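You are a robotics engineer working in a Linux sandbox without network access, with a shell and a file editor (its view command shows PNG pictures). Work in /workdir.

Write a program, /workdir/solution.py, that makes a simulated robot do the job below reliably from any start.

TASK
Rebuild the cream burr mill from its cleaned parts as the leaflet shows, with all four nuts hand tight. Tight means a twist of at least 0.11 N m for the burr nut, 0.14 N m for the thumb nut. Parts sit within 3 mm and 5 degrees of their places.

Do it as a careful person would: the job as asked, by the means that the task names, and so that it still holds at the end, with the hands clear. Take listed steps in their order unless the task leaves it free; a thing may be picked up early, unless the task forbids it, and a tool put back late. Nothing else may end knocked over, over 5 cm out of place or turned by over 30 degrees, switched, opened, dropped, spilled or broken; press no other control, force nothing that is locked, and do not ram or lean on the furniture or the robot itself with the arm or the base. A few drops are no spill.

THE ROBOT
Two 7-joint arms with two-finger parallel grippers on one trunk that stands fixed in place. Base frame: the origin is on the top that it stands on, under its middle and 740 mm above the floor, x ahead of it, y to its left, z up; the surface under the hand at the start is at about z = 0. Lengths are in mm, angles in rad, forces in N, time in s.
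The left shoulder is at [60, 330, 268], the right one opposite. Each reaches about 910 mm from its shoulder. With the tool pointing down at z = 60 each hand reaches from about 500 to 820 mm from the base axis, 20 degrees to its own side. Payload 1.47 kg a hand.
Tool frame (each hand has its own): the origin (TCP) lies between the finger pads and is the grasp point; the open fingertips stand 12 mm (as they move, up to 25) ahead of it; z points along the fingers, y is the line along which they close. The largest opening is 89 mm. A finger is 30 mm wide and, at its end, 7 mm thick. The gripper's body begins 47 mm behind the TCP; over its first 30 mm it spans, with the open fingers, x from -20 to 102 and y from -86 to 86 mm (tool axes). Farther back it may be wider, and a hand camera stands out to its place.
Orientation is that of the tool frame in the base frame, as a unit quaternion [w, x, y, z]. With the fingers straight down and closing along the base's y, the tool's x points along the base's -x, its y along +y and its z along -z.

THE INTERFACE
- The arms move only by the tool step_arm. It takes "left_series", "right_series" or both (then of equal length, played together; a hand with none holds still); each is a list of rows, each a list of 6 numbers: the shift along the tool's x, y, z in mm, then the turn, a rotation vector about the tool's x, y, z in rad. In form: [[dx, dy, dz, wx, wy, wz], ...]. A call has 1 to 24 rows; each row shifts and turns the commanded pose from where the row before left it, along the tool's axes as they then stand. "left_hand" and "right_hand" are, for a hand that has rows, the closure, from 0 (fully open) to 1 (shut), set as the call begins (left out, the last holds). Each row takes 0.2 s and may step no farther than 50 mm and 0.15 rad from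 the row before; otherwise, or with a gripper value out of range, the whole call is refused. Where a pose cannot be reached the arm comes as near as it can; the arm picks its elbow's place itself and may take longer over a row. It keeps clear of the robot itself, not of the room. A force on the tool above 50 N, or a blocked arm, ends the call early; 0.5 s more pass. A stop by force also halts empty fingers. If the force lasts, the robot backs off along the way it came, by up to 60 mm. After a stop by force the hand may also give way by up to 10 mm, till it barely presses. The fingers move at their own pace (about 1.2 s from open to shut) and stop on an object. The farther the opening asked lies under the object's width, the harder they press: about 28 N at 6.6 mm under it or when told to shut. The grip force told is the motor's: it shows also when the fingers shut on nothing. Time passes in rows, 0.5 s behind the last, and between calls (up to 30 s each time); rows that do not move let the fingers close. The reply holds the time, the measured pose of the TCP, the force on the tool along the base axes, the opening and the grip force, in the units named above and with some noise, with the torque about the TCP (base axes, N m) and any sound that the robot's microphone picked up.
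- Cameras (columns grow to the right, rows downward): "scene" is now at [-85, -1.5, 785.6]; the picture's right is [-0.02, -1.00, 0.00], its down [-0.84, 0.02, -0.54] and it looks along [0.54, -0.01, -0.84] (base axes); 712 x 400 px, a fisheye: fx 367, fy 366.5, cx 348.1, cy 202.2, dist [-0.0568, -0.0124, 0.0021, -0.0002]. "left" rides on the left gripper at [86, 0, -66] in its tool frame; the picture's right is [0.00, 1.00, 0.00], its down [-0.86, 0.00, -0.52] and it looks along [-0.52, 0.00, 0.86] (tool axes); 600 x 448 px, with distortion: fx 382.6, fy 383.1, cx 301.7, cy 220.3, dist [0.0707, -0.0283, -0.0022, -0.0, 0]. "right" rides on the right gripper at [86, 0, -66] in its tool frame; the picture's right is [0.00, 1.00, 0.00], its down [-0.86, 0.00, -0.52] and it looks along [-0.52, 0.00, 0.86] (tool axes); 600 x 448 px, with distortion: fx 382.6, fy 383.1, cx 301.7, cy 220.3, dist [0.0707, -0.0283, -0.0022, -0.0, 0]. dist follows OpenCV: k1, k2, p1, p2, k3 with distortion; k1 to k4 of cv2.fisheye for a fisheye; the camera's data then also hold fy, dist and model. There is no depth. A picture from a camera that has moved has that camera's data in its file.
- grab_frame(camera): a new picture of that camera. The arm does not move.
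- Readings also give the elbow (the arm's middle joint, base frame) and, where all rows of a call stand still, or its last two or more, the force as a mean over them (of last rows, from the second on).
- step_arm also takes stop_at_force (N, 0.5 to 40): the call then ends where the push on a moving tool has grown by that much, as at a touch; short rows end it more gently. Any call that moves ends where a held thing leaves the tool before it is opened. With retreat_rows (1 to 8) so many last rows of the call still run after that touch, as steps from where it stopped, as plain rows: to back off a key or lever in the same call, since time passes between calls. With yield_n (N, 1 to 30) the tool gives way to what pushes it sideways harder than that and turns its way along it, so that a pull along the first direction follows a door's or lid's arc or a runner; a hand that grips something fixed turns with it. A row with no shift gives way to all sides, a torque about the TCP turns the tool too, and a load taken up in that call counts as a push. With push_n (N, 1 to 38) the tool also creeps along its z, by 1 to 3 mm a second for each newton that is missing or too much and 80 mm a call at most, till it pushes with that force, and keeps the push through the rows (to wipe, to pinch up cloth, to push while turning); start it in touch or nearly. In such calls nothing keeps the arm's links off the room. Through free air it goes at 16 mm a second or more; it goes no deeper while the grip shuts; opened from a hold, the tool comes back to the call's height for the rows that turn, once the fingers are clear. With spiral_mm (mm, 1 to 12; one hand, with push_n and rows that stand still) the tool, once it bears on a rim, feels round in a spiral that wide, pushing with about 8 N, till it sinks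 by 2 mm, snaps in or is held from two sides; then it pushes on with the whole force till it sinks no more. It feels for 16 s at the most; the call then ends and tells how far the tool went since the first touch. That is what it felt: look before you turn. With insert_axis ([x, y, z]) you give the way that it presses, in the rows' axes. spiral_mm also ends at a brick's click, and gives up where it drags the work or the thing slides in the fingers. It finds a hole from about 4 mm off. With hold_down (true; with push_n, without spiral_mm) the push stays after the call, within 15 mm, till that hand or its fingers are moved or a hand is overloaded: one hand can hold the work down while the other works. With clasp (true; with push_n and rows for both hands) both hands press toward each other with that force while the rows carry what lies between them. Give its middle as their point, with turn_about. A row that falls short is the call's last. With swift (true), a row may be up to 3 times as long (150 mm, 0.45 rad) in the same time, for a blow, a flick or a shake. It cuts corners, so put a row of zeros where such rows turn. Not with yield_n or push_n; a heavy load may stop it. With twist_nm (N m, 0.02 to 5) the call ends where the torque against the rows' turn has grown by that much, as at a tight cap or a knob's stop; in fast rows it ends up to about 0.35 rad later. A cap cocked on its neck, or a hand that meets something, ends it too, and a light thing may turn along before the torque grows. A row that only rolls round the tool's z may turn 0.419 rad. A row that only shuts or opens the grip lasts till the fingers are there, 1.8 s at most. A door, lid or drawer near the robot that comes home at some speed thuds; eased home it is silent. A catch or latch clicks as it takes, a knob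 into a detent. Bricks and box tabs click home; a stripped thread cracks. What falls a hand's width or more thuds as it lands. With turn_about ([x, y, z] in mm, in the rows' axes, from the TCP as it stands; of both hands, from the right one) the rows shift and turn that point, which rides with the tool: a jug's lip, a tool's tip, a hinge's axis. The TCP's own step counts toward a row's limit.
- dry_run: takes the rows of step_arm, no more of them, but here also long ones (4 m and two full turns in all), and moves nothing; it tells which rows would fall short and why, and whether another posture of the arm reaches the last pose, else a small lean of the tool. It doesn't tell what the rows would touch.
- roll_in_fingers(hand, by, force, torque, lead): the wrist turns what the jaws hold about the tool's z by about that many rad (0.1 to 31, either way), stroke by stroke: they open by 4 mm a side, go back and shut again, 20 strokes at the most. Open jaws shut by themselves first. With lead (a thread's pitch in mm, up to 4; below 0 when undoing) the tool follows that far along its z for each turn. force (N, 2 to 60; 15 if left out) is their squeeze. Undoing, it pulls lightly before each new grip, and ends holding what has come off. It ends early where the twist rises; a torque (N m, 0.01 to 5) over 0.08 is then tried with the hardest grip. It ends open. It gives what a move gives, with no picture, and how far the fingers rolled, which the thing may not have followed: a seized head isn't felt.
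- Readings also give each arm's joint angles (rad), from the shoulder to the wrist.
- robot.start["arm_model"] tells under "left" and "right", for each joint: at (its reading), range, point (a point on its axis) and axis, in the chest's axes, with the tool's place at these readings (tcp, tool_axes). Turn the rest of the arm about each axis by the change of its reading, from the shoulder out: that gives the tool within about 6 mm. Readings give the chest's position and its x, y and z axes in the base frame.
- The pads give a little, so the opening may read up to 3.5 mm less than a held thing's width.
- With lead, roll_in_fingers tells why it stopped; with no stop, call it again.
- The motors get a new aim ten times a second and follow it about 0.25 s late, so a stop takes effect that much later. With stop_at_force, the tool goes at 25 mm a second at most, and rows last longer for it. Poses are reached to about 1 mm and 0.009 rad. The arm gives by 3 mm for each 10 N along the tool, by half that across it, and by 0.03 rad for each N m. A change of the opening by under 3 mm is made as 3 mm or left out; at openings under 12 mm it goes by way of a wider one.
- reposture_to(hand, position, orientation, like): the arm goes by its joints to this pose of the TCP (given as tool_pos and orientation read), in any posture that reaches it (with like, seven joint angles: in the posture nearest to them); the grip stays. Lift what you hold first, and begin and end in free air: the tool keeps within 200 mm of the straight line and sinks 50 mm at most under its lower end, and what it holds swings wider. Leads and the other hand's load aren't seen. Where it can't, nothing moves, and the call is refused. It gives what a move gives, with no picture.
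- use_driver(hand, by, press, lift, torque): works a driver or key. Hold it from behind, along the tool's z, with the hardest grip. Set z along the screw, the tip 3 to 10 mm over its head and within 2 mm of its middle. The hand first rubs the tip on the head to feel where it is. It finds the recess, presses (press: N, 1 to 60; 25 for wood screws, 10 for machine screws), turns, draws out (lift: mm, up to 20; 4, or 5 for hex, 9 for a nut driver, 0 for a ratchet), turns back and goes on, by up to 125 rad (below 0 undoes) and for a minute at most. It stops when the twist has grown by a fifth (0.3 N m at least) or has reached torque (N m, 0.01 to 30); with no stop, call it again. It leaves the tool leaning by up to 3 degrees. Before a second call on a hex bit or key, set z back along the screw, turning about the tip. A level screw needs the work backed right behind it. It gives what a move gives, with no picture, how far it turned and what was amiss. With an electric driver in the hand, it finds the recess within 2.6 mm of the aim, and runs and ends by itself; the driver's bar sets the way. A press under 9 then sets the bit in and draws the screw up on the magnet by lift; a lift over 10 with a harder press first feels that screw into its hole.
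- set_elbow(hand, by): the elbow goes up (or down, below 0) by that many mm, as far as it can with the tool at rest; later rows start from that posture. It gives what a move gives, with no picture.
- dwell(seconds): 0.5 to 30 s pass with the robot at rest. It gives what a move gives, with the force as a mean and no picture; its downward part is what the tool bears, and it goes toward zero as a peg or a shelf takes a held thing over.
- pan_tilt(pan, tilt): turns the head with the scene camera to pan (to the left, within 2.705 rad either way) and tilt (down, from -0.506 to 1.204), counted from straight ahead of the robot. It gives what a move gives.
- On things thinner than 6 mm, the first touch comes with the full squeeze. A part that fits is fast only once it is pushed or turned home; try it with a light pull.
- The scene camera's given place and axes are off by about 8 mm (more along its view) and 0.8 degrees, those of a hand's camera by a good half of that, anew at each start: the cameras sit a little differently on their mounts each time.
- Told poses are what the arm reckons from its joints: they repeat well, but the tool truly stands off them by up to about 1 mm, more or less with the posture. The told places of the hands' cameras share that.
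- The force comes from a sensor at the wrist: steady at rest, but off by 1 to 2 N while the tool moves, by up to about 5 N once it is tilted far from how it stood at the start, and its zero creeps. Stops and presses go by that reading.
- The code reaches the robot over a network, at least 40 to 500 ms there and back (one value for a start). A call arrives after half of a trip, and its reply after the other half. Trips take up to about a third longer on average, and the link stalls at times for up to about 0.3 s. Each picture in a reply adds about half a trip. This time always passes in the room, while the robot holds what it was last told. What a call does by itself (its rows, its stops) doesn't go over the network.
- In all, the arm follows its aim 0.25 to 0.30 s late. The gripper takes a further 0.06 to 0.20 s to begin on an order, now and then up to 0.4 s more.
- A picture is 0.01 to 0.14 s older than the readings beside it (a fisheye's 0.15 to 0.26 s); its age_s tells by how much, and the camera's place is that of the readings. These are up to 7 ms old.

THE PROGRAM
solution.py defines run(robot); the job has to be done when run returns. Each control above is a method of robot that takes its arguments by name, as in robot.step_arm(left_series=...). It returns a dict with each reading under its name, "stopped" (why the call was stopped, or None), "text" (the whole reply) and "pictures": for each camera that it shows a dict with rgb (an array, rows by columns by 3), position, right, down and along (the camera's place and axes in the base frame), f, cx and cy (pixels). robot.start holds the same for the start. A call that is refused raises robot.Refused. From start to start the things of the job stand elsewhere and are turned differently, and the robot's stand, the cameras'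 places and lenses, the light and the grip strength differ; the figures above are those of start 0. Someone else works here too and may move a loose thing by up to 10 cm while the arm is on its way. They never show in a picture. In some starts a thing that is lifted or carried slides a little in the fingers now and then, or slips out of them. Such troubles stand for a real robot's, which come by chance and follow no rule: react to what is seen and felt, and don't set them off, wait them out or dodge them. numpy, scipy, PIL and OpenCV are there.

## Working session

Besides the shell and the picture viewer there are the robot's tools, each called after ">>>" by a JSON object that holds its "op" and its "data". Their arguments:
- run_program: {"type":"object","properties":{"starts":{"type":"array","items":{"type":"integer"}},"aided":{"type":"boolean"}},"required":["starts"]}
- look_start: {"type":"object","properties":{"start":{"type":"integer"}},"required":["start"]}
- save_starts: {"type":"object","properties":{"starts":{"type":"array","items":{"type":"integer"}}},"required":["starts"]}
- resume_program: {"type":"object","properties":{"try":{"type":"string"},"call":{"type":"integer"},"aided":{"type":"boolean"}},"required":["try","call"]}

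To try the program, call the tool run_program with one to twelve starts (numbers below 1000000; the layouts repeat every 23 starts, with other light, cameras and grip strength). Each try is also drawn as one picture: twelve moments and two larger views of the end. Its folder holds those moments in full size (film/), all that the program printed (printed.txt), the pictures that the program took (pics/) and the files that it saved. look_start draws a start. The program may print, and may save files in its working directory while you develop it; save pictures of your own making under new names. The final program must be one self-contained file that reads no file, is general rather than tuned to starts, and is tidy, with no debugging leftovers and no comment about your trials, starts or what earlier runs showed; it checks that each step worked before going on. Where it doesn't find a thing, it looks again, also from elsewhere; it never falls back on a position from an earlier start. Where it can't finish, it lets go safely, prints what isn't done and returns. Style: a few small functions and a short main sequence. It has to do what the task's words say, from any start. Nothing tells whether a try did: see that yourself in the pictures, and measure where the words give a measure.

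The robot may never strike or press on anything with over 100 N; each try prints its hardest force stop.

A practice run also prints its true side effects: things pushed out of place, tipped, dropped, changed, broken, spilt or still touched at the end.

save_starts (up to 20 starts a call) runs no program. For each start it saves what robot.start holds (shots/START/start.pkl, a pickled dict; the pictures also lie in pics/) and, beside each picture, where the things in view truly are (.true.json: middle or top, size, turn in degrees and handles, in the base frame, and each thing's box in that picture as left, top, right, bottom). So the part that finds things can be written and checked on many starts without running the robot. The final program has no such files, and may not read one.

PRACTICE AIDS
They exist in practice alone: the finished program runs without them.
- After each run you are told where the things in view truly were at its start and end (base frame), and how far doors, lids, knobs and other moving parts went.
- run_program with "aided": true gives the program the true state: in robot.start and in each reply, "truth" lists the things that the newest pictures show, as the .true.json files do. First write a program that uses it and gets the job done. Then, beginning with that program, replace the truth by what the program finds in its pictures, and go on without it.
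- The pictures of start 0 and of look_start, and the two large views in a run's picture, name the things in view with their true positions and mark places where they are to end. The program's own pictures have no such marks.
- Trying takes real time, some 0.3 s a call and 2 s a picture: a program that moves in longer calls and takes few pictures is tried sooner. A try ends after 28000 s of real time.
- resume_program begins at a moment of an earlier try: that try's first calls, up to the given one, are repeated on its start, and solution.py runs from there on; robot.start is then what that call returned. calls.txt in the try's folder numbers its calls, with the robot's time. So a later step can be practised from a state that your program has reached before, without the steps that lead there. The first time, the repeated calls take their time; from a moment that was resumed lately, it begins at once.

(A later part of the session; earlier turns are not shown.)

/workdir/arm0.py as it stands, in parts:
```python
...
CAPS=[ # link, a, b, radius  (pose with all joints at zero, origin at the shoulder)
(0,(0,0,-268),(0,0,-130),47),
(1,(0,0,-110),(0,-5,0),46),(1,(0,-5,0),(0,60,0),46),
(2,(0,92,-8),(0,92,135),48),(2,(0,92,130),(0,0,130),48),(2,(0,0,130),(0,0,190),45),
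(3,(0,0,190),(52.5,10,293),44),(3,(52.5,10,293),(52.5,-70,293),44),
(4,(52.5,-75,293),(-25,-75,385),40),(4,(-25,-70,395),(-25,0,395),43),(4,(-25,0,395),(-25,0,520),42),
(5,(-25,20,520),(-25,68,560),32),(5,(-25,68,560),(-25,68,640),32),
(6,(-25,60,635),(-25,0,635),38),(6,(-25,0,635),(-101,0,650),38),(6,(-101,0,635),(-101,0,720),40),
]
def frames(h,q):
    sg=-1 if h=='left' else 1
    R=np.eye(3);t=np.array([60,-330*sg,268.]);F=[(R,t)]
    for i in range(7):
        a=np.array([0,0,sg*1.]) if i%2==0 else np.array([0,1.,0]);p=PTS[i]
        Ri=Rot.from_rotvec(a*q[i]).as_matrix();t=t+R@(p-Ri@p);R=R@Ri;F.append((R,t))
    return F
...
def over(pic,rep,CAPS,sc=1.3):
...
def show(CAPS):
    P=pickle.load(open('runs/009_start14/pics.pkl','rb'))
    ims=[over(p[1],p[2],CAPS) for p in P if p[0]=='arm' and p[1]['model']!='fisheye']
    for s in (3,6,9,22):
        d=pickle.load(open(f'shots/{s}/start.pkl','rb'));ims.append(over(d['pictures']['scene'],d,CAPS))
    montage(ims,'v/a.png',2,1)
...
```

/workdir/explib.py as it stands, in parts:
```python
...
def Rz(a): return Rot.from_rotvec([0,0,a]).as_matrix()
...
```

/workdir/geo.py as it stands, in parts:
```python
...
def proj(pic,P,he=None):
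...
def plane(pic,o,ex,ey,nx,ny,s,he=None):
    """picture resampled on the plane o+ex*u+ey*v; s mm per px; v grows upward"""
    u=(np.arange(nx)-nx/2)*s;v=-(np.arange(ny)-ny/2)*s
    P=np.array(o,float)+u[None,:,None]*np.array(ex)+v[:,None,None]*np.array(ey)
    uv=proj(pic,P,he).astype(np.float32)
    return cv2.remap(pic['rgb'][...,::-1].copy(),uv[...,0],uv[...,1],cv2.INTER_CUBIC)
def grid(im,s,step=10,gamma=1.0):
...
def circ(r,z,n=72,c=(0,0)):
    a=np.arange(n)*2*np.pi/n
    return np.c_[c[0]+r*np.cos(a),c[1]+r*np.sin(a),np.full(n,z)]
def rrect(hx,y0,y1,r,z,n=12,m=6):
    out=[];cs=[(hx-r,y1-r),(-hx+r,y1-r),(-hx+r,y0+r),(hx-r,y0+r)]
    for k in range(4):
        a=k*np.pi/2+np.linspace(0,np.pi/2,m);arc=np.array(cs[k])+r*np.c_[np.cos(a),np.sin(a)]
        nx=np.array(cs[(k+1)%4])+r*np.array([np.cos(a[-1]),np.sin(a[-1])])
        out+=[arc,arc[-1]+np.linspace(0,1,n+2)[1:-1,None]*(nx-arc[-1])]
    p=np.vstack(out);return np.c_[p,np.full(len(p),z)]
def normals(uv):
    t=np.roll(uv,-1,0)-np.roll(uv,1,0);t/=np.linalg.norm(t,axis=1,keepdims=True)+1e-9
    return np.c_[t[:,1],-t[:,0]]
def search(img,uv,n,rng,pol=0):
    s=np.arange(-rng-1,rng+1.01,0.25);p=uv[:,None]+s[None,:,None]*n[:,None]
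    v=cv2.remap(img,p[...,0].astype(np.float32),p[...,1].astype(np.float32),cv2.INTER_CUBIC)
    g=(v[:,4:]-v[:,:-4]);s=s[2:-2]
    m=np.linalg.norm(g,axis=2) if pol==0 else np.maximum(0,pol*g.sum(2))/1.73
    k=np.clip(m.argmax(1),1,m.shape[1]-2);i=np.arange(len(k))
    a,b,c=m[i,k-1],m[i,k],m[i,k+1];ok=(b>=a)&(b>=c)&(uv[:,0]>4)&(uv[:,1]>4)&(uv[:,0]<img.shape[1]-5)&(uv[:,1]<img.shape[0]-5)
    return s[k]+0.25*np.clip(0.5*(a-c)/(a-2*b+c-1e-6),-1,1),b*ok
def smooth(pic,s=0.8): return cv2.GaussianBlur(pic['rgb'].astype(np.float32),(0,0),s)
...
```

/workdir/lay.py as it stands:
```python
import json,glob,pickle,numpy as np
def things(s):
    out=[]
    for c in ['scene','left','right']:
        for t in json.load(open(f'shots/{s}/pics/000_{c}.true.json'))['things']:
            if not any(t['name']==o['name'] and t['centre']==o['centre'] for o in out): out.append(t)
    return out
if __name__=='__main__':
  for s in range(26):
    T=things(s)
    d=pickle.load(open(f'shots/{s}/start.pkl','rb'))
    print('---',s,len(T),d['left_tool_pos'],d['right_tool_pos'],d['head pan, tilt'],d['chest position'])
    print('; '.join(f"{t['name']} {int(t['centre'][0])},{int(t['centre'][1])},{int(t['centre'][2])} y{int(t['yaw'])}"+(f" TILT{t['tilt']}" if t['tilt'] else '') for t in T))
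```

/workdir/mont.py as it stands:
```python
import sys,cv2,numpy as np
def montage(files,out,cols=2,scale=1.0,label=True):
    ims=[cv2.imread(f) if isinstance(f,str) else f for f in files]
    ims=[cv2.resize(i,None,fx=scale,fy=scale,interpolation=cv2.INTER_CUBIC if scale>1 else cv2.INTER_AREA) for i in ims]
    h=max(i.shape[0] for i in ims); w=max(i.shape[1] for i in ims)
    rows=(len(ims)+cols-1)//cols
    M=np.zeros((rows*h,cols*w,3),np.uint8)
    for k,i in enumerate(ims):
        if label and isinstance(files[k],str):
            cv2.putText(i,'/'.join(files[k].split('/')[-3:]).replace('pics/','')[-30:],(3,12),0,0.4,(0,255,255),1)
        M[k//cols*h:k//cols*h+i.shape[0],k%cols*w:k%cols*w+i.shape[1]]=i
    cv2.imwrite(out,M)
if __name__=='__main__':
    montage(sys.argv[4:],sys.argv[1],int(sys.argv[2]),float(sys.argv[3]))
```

View /workdir/v/a.png

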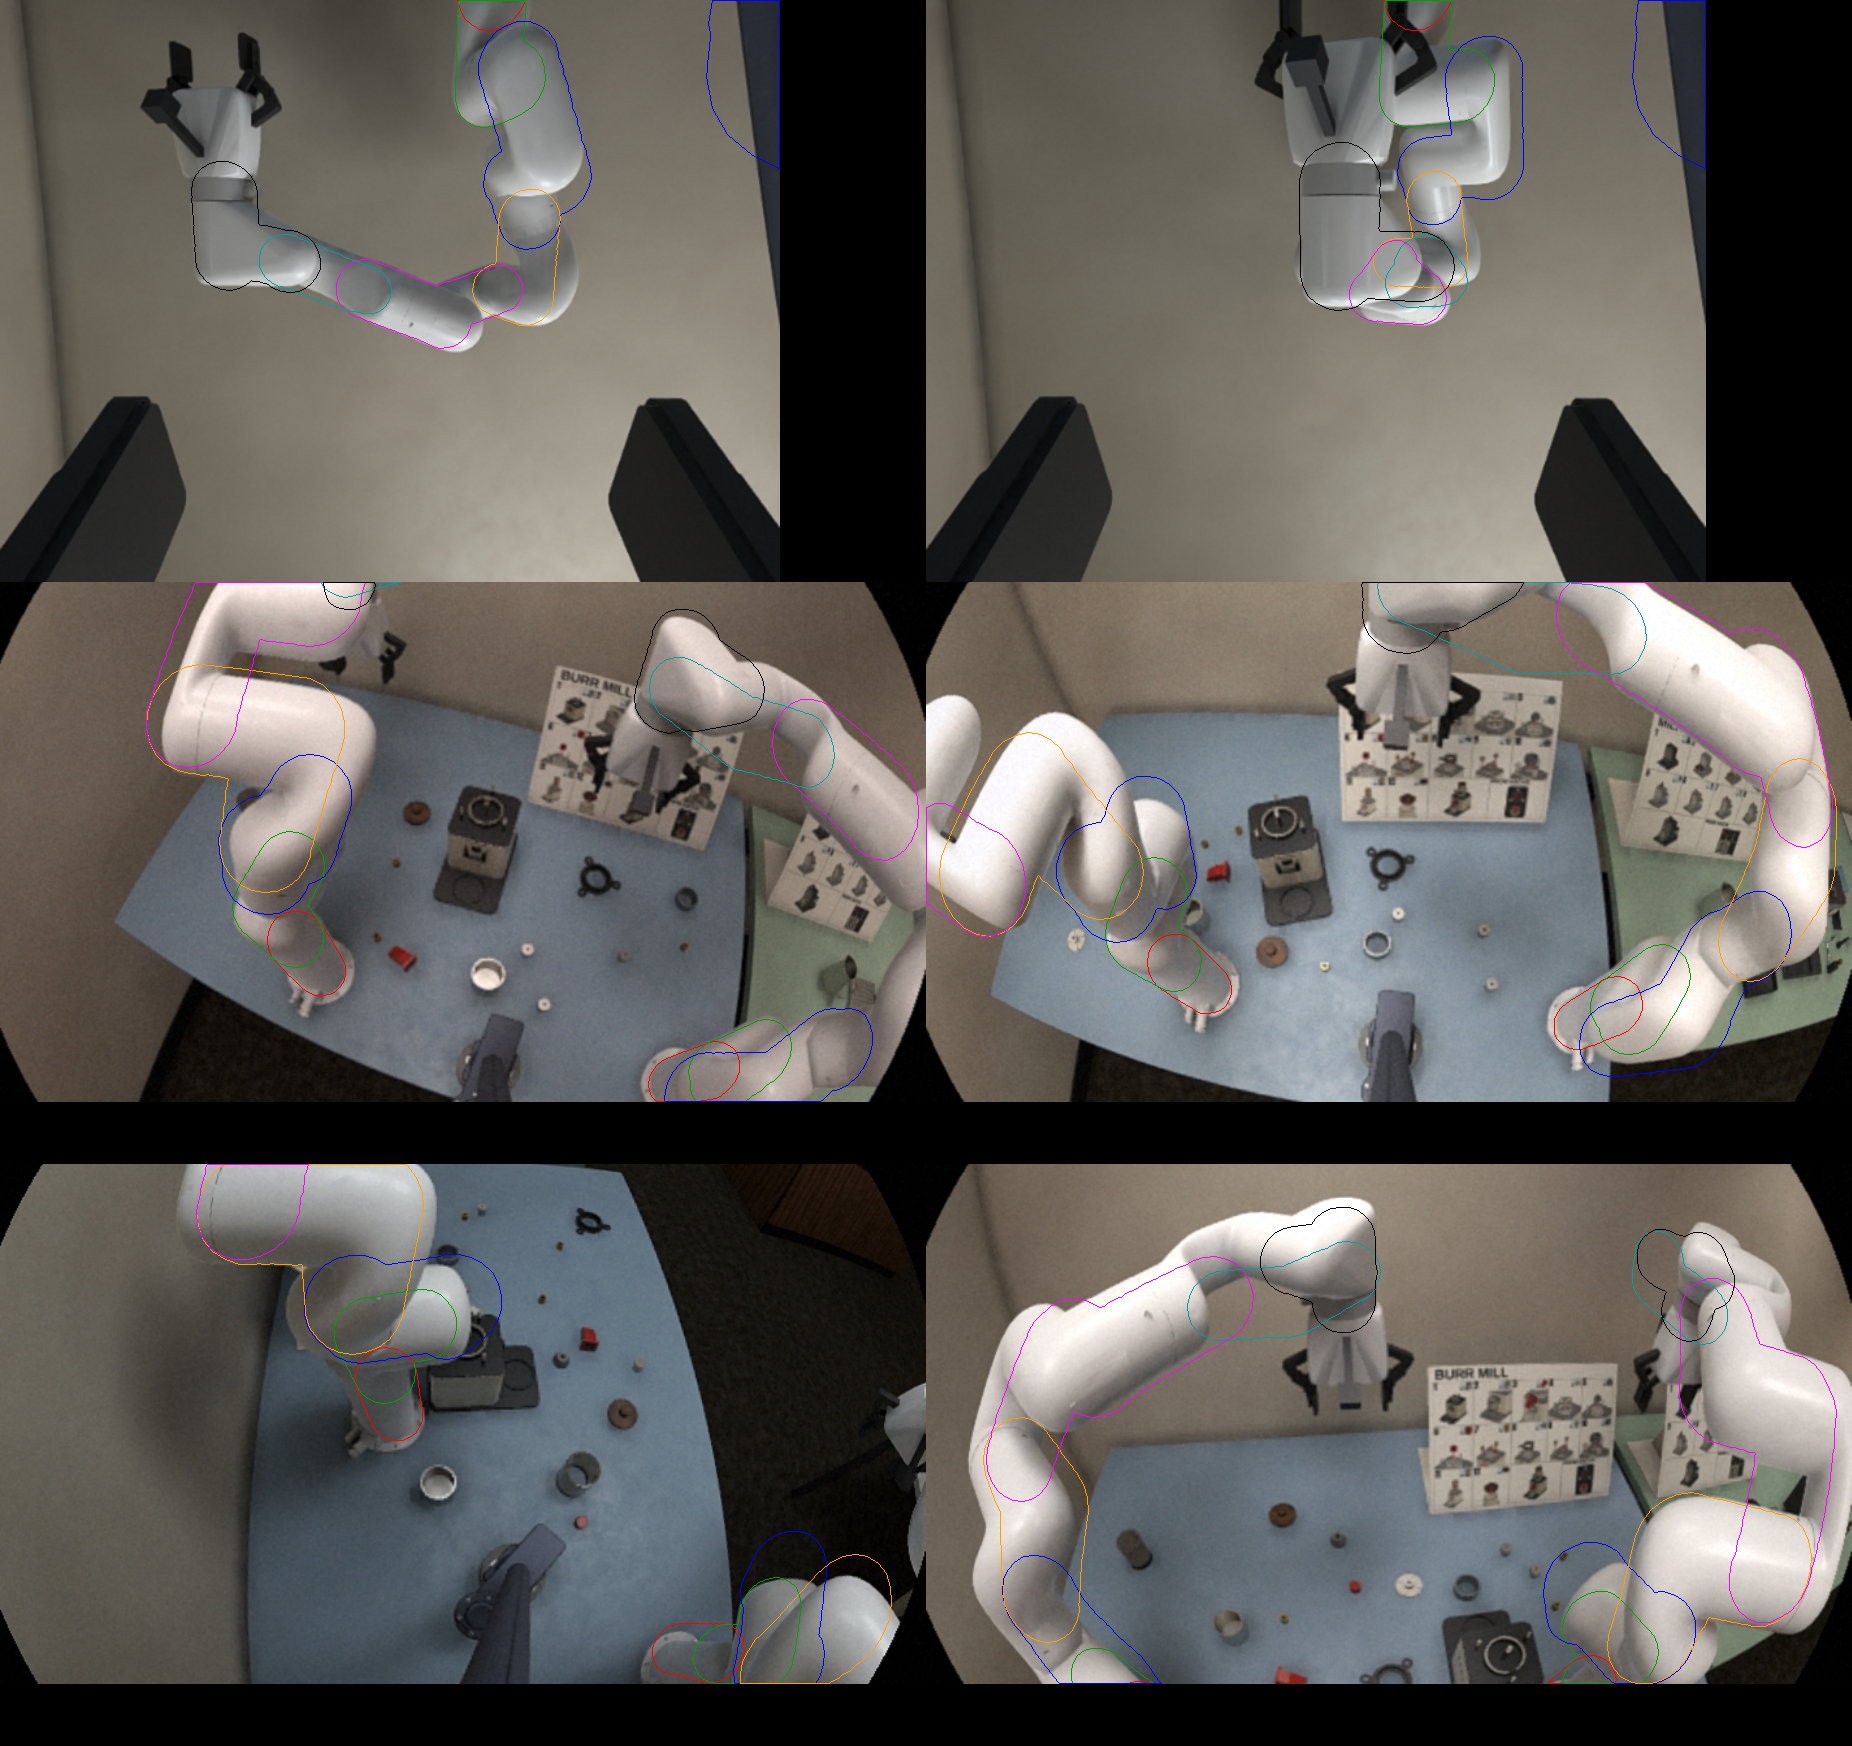

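```bash
cd /workdir; python3 - <<'E'
s=open('arm0.py').read()
a=s.index('(0,(0,0,-268)');b=s.index(']\ndef frames')
s=s[:a]+'''(0,(0,0,-268),(0,0,-130),47),
(1,(0,0,-110),(0,-10,0),47),(1,(0,-10,0),(0,60,0),46),
(2,(0,76,-8),(0,76,122),47),(2,(0,76,122),(0,-8,122),47),(2,(0,0,122),(0,0,190),45),
(3,(0,10,190),(52.5,30,293),44),(3,(52.5,30,293),(52.5,-70,293),44),
(4,(52.5,-75,293),(-25,-75,385),40),(4,(-25,-70,385),(-25,0,385),43),(4,(-25,0,385),(-25,0,500),42),
(5,(-25,-10,515),(-25,-55,570),32),(5,(-25,-55,570),(-25,-55,640),34),
(6,(-25,-45,635),(-25,5,635),38),(6,(-25,0,635),(-101,0,650),38),(6,(-101,0,625),(-101,0,720),40),
'''+s[b:]
s=s.replace("ims=[over(p[1],p[2],CAPS) for p in P if p[0]=='arm' and p[1]['model']!='fisheye']","ims=[]").replace("(3,6,9,22)","(0,2,22,15)").replace("sc=1.3","sc=1.0")
open('arm0.py','w').write(s)
E
python3 arm0.py
python3 - <<'E'
from geo import *
from mont import montage
ims=[]
for s in (2,5,9,6,0,18):
    d=pickle.load(open(f'shots/{s}/start.pkl','rb'));pic=d['pictures']['scene']
    im=plane(pic,[250,0,0],[0,-1,0],[1,0,0],560,420,3.6)
    ims.append(grid(im,3.6,200,0.7))
montage(ims,'v/b.png',3,1)
E
```

```text
(no output)
```

View /workdir/v/a.png

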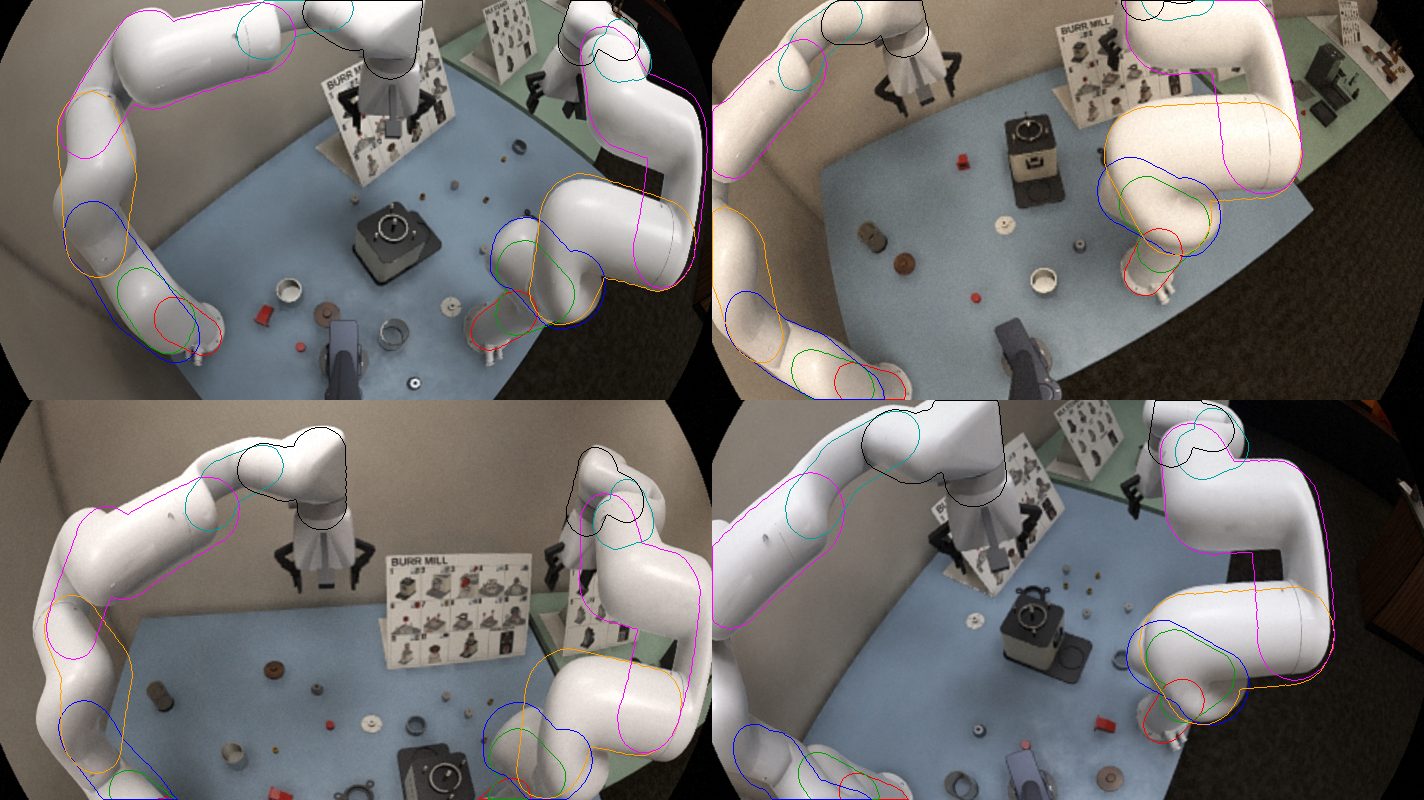

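View /workdir/v/b.png

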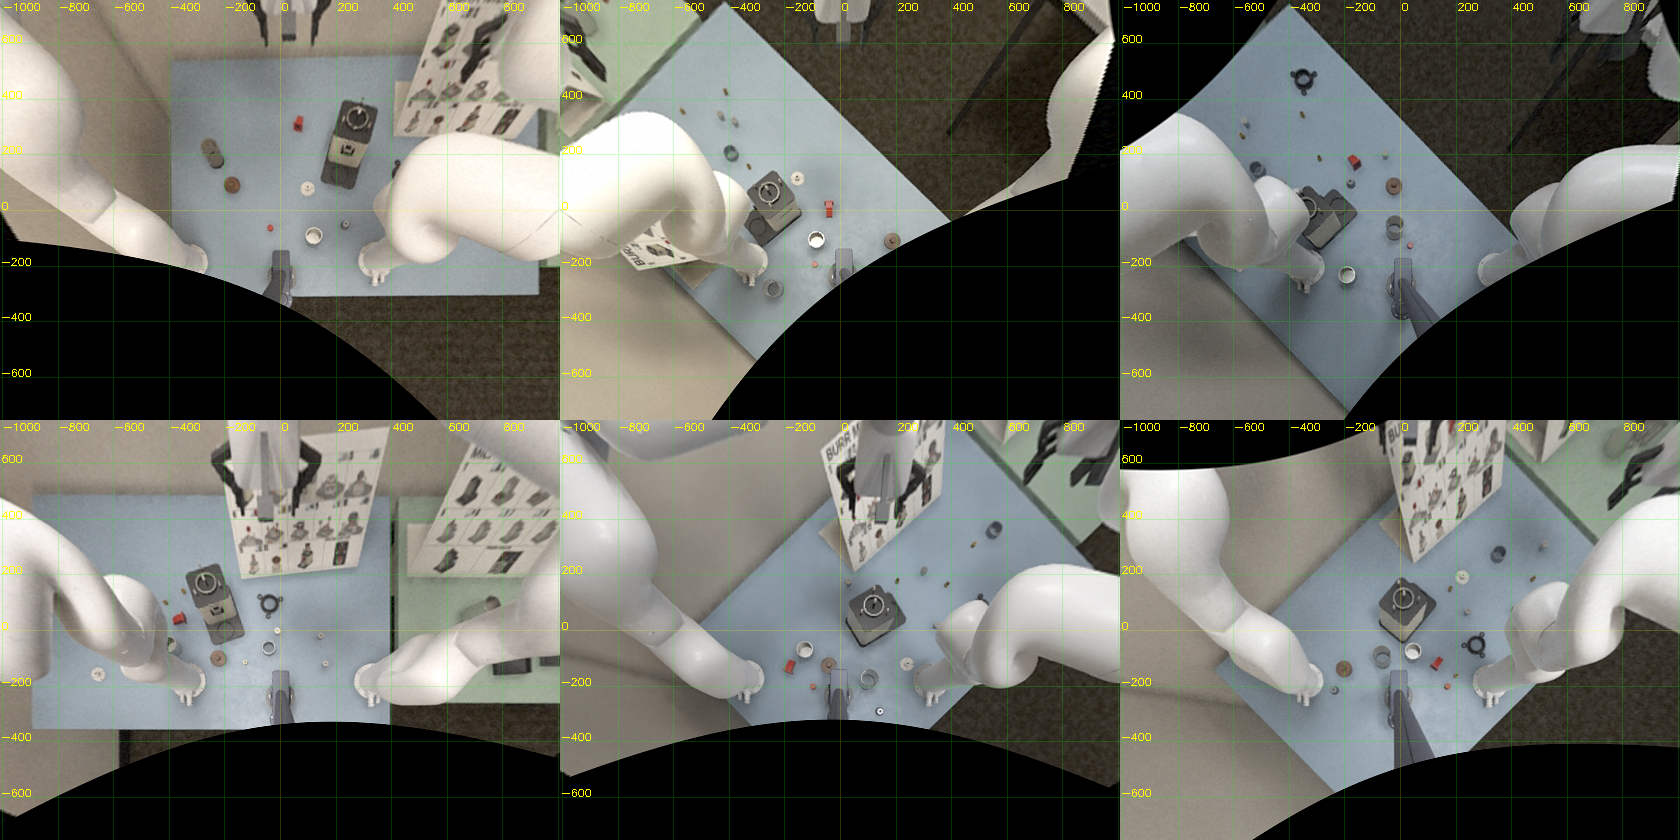

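```bash
cd /workdir
python3 -c "
from lay import things
print([t for t in things(2) if t['name']=='leaflet'])"
cat > m3.py <<'E'
from geo import *
from mont import montage
P=pickle.load(open('runs/005_start2/pics.pkl','rb'))
M=[p[1] for p in P if p[0]=='milltop']+[p[1] for p in P if p[0]=='millfront']
side=[0]*13+[1]*4
I=[smooth(m) for m in M]
G=dict(x=446.6,y=-225.7,yaw=np.radians(-105.7),hx=56,y0=-56,y1=58,cr=14,zt=124,zb=121,ri=27.3,ro=30.2,zr=140.3,bx=62,by0=-129,by1=65,br=14,bz=10,zb0=0,sr=43,tr=2.2,shr=3.2,sz=158,shz=171,df=0,dk=0,dcx=0,dcy=0)
import sys
FIX={'zr':5,'sz':5,'shz':5,'zb0':0.01}
if len(sys.argv)<2: FIX.update(df=1e3,dk=1e3,dcx=10,dcy=10)
names=list(G);ng=len(G)
def base(g):
    top=rrect(g['hx'],g['y0'],g['y1'],g['cr'],g['zt']);bot=top*[1,1,0]+[0,0,g['zb']]
    bt=rrect(g['bx'],g['by0'],g['by1'],g['br'],g['bz'],20);bb=bt*[1,1,0]+[0,0,g['zb0']]
    tips=[circ(g['tr'],g['sz'],12,g['sr']*np.array([np.cos(a),np.sin(a)])) for a in np.radians([90,210,330])]+[circ(g['shr'],g['shz'],16)]
    return [top,bot,circ(g['ri'],g['zr']),circ(g['ro'],g['zr']),bt,bb]+tips
def curves(g,k):
    g=dict(zip(names,g))
    cam=Rz(g['yaw']).T@(M[k]['position']-[g['x'],g['y'],0])
    def near(c):
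        t=np.roll(c,-1,0)-np.roll(c,1,0);n=np.c_[t[:,1],-t[:,0]];n/=np.linalg.norm(n,axis=1,keepdims=True)
        return ((cam[:2]-c[:,:2])*n).sum(1)
    def clear(c):
        ok=np.ones(len(c),bool)
        for s in np.linspace(0.01,0.8,60):
            p=c+s*(cam-c);ok&=~((abs(p[:,0])<59)&(p[:,1]>-59)&(p[:,1]<61)&(p[:,2]<127))
        return ok
    B=base(g);top,bot,ri,ro,bt,bb=B[:6]
    a=np.ones(72,bool)
    C=[(top,1,near(top)<0),(bot,1,near(bot)>0),(ri,1,a),(ro,-1,a),(bt,1,(near(bt)<0)&clear(bt)),(bb,1,(near(bb)>0)&clear(bb)&False)]+[(t,-1,np.ones(len(t),bool)) for t in B[6:]]
    return [(c@Rz(g['yaw']).T+[g['x'],g['y'],0],p,v) for c,p,v in C]
def curves_fast(g):
    g=dict(zip(names,g))
    return [c@Rz(g['yaw']).T+[g['x'],g['y'],0] for c in base(g)]
x=np.r_[np.zeros(12),list(G.values()),np.zeros(3*len(M))];o=12+ng
x[:6]=[-0.7,-0.4,1,0.002,0.002,0.002]; x[6:12]=[-2.4,0,-2,-.004,.016,-.014]
def he(x,k): return x[6*side[k]:6*side[k]+6]
def pic(x,k):
    m=M[k]
    if side[k]: return m
    df,dk,dcx,dcy=x[o-4:o]
    return dict(m,f=m['f']*(1+df),fy=m['fy']*(1+df),dist=m['dist']+[dk,0,0,0,0],cx=m['cx']+dcx,cy=m['cy']+dcy)
def pr(x,k,c): return proj(pic(x,k),c+x[o+3*k:o+3+3*k],he(x,k))
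x0=x.copy();W=np.array([FIX.get(n,0.01) for n in names])
for rng in (8,5,3,2,2):
    obs=[]
    for k in range(len(M)):
        for j,(c,pol,vis) in enumerate(curves(x[12:o],k)):
            if j>5 and rng>3: continue
            uv=pr(x,k,c);n=normals(uv)
            if ((uv-uv.mean(0))*n).sum()<0:n=-n
            s,w=search(I[k],uv,n,rng,pol);ok=(w>8)&vis&~((uv[:,1]>295)&((uv[:,0]<160)|(uv[:,0]>440)))
            if ok.any(): obs.append((k,j,ok,n[ok],(uv+s[:,None]*n)[ok]))
    def res(x):
        C=curves_fast(x[12:o])
        return np.concatenate([((pr(x,k,C[j][ok])-t)*n).sum(1) for k,j,ok,n,t in obs])
    def pri(x): return np.concatenate([x[o:]*0.7,x[:12]*np.tile([.1,.1,.1,30,30,30],2),(x-x0)[12:o]*W])
    for it in range(6):
        r=res(x);w=np.r_[1/np.sqrt(1+(r/0.5)**2),np.ones(len(pri(x)))];f=lambda x:np.r_[res(x),pri(x)]
        if it%3==0:
            f0=f(x);J=np.array([(f(x+1e-5*e)-f0)/1e-5 for e in np.eye(len(x))]).T
        x=x-np.linalg.lstsq(J*w[:,None],f(x)*w,rcond=None)[0]
    print(rng,np.median(abs(res(x))),x[:3],np.degrees(x[3:6]),x[6:9],np.degrees(x[9:12]))
print(dict(zip(names,x[12:o].round(3).tolist())),np.degrees(x[14]))
print(x[o:].reshape(-1,3).T)
r=res(x);i=0;d={}
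for k,j,ok,n,t in obs: d.setdefault(j,[]).extend(abs(r[i:i+len(n)]));i+=len(n)
print({j:round(float(np.median(v)),2) for j,v in d.items()})
if len(sys.argv)<2: pickle.dump((x,o),open('ba2.pkl','wb'))
E
python3 m3.py; python3 m3.py free
```

```text
[{'name': 'leaflet', 'centre': [583.0, -607.0, 133.0], 'size': [420.0, 193.0, 265.0], 'yaw': -93.0, 'tilt': 0, 'foot_top_z': [0.0, 265.0], 'box': [340, 14, 484, 134]}]
8 0.26334211637666277 [-0.31 -1.79  0.32] [-0.37  0.03  0.2 ] [-1.15 -1.83 -3.15] [-0.34  0.7  -0.2 ]
5 0.25532930058126063 [-0.03 -1.68  0.39] [-0.35 -0.05  0.31] [-0.5  -0.97 -2.8 ] [-0.13  0.58 -0.21]
3 0.24843226497455603 [-0.23 -1.85  0.99] [-0.36  0.    0.25] [-0.66 -0.6  -2.13] [-0.07  0.62 -0.33]
2 0.22650577255958615 [-0.24 -1.86  1.04] [-0.36  0.01  0.25] [-0.66 -0.49 -1.93] [-0.05  0.62 -0.33]
2 0.22890638022875565 [-0.25 -1.85  1.03] [-0.35  0.01  0.25] [-0.68 -0.44 -1.97] [-0.03  0.62 -0.34]
{'x': 446.725, 'y': -225.826, 'yaw': -1.847, 'hx': 55.637, 'y0': -55.735, 'y1': 57.607, 'cr': 13.892, 'zt': 124.622, 'zb': 121.551, 'ri': 27.446, 'ro': 30.348, 'zr': 140.179, 'bx': 61.836, 'by0': -130.108, 'by1': 63.454, 'br': 16.382, 'bz': 12.613, 'zb0': 0.0, 'sr': 43.872, 'tr': 2.013, 'shr': 3.032, 'sz': 158.129, 'shz': 170.991, 'df': -0.0, 'dk': -0.0, 'dcx': -0.002, 'dcy': 0.001} -105.81880974960562
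[[ 0.3   0.03 -0.21 -0.17 -0.03  0.2   0.12  0.37  0.27  0.3  -0.15 -0.58 -0.93 -0.04  0.68 -0.06 -0.11]
 [ 0.13  0.33  0.11  0.18  0.29  0.22  0.13 -0.28  0.06  0.15 -0.07 -0.34 -0.49  0.36 -0.68 -0.43  0.32]
 [ 0.29  0.19 -0.35 -0.52 -0.01  0.22  0.27  0.23  0.07 -0.16 -0.36  0.15 -0.39  0.17 -0.82  0.08  0.86]]
{0: 0.13, 1: 0.13, 2: 0.83, 3: 0.25, 6: 0.26, 7: 0.24, 8: 0.2, 9: 0.27, 4: 0.12}
8 0.26125066000853403 [-0.28 -1.85  0.51] [-0.38  0.04  0.2 ] [-1.22 -1.87 -3.41] [-0.33  0.69 -0.22]
5 0.2521816571163593 [-0.05 -1.77  0.5 ] [-0.44 -0.06  0.31] [-0.58 -0.96 -2.83] [-0.12  0.59 -0.23]
3 0.2467629451547093 [-0.23 -1.88  1.04] [-0.42 -0.    0.26] [-0.79 -0.55 -2.18] [-0.05  0.64 -0.34]
2 0.22631911347550068 [-0.26 -1.9   0.97] [-0.5   0.01  0.24] [-0.62 -0.47 -1.89] [-0.05  0.61 -0.33]
2 0.22721511838025116 [-0.26 -1.89  1.06] [-0.46 -0.01  0.25] [-0.59 -0.47 -1.9 ] [-0.05  0.6  -0.33]
{'x': 446.725, 'y': -225.823, 'yaw': -1.847, 'hx': 55.619, 'y0': -55.729, 'y1': 57.594, 'cr': 13.896, 'zt': 124.651, 'zb': 121.57, 'ri': 27.443, 'ro': 30.338, 'zr': 140.181, 'bx': 61.804, 'by0': -130.089, 'by1': 63.378, 'br': 16.312, 'bz': 12.674, 'zb0': 0.0, 'sr': 43.871, 'tr': 2.016, 'shr': 3.029, 'sz': 158.129, 'shz': 170.988, 'df': -0.0, 'dk': -0.003, 'dcx': -0.153, 'dcy': 0.644} -105.82011055177433
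[[ 0.3   0.01 -0.21 -0.16 -0.02  0.2   0.11  0.38  0.29  0.33 -0.15 -0.57 -0.96 -0.04  0.68 -0.11 -0.09]
 [ 0.13  0.31  0.11  0.18  0.29  0.23  0.15 -0.31  0.05  0.16 -0.04 -0.34 -0.48  0.33 -0.7  -0.36  0.3 ]
 [ 0.28  0.16 -0.34 -0.51 -0.02  0.2   0.25  0.25  0.09 -0.14 -0.35  0.15 -0.39  0.17 -0.82  0.1   0.84]]
{0: 0.14, 1: 0.14, 2: 0.82, 3: 0.26, 6: 0.29, 7: 0.23, 8: 0.19, 9: 0.26, 4: 0.11}
```

```bash
cd /workdir; ls; cat explib.py; cat mk.sh
```

```text
arm0.py
ba2.pkl
e1.py
e2.py
e3.py
e4.py
e5.py
explib.py
geo.py
kin0.py
lay.py
m1.py
m2.py
m3.py
mk.sh
mont.py
pics
runs
shots
solution.py
start0
v
import numpy as np, cv2, pickle, json
from scipy.spatial.transform import Rotation as Rot
np.set_printoptions(precision=2,suppress=True,linewidth=200)
def qR(q): return Rot.from_quat([q[1],q[2],q[3],q[0]]).as_matrix()
def Rq(R):
    q=Rot.from_matrix(R).as_quat(); return [float(q[3]),float(q[0]),float(q[1]),float(q[2])]
def Rz(a): return Rot.from_rotvec([0,0,a]).as_matrix()
def Ry(a): return Rot.from_rotvec([0,a,0]).as_matrix()
def Rx(a): return Rot.from_rotvec([a,0,0]).as_matrix()
DOWN=np.diag([-1.,1,-1])
def down(yaw,pitch=0): return Rz(yaw)@Ry(-pitch)@DOWN
CAMP=np.array([86.,0,-66])
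class Bot:
    def __init__(s,robot):
        s.r=robot; s.last=dict(robot.start); s.n=0
    def upd(s,rep):
        s.last.update({k:v for k,v in rep.items()}); return rep
    def pose(s,h): return np.array(s.last[h+'_tool_pos']),qR(s.last[h+'_orientation'])
    def rows(s,h,p,R,step=45,rstep=0.14,frm=None):
        p0,R0=frm or s.pose(h)
        rv=Rot.from_matrix(R0.T@R).as_rotvec()
        n=int(max(1,np.ceil(np.linalg.norm(p-p0)/step),np.ceil(np.linalg.norm(rv)/rstep)))
        out=[];Rc=R0
        for i in range(n):
            out.append([float(x) for x in np.r_[Rc.T@(p-p0)/n,rv/n]]); Rc=Rc@Rot.from_rotvec(rv/n).as_matrix()
        return out
    def go(s,h,p,R=None,grip=None,step=45,rstep=0.14,**kw):
        p=np.array(p,float)
        if R is None: R=s.pose(h)[1]
        rows=s.rows(h,p,R,step,rstep)
        while rows:
            a={h+'_series':rows[:24]}; rows=rows[24:]
            if grip is not None: a[h+'_hand']=grip
            rep=s.upd(s.r.step_arm(**a,**kw))
            if rep['stopped']: print('STOP',rep['stopped']); break
        pp,RR=s.pose(h)
        e=np.linalg.norm(pp-p); er=np.linalg.norm(Rot.from_matrix(RR.T@R).as_rotvec())
        if e>2 or er>0.02: print('off',h,p,e,er)
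        return rep
    def pic(s,c):
        rep=s.r.grab_frame(camera=c)
        return rep['pictures'][c]
PTS=np.array([[0,0,0],[0,0,0],[0,0,293],[52.5,0,293],[-25,0,635.5],[-25,0,635.5],[-101,0,732.5]])
LO=np.array([-3.054,-2.024,-3.054,-0.052,-3.054,-1.658,-3.054]);HI=np.array([3.054,2.059,3.054,3.159,3.054,3.106,3.054])
def fk(h,q):
    sg=-1 if h=='left' else 1
    R=np.eye(3);t=np.array([60,-330*sg,268.]);pts=[];axs=[]
    for i in range(7):
        a=np.array([0,0,sg*1.]) if i%2==0 else np.array([0,1.,0]);p=PTS[i]
        pts.append(R@p+t);axs.append(R@a)
        Ri=Rot.from_rotvec(a*q[i]).as_matrix()
        t=t+R@(p-Ri@p);R=R@Ri
    return R@np.array([-101,0,882.3])+t,R@np.diag([-1.,-1,1]),np.array(pts),np.array(axs)
def ik(h,p,R):
    sg=-1 if h=='left' else 1
    az=np.arctan2(p[1]+330*sg,p[0]-60)*sg
    best=None
    for q7 in (-2,0,2):
        q=np.array([az,0,0,1.9,0,1.3,q7]);
        for it in range(80):
            pp,RR,pts,axs=fk(h,q)
            e=np.r_[(p-pp)/300,Rot.from_matrix(R@RR.T).as_rotvec()]
            J=np.vstack([np.cross(axs,pp-pts).T/300,axs.T])
            Ji=J.T@np.linalg.inv(J@J.T+1e-4*np.eye(6))
            g=np.zeros(7);g[2]=-q[2]*0.3*(it<70)
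            dq=Ji@e+(np.eye(7)-Ji@J)@g
            q=np.clip(q+dq*min(1,0.4/np.abs(dq).max()),LO+.03,HI-.03)
        if np.linalg.norm(e)<2e-3 and (best is None or abs(q[2])+abs(q[4])*.3<abs(best[2])+abs(best[4])*.3): best=q
    return best
def jgo(b,h,p,R):
    p=np.array(p,float);q=ik(h,p,R)
    if q is None: print('no ik',p); return False
    t=b.last['clock']
    try: rep=b.upd(b.r.reposture_to(hand=h,position=[float(x) for x in p],orientation=Rq(R),like=[float(x) for x in q]))
    except b.r.Refused as e:
        print('refused',p,e); return False
    print('jgo',h,p,'dq',np.array(rep[h+'_joint angles'])-q,'dp',np.array(rep[h+'_tool_pos'])-p,'t',round(rep['clock']-t,1),rep['stopped'])
    return True
def view(c,az,el,dist,off=0.0):
    """tool pose so that the point c is seen from azimuth az, tilt el from vertical; off = angle below the optical axis"""
    d=np.array([np.cos(az)*np.sin(el),np.sin(az)*np.sin(el),np.cos(el)])
    R=down(az+np.pi,el-0.543-off)
    return np.array(c)+d*dist-R@CAMP,R
#!/bin/bash
cat explib.py $1 > solution.py
```

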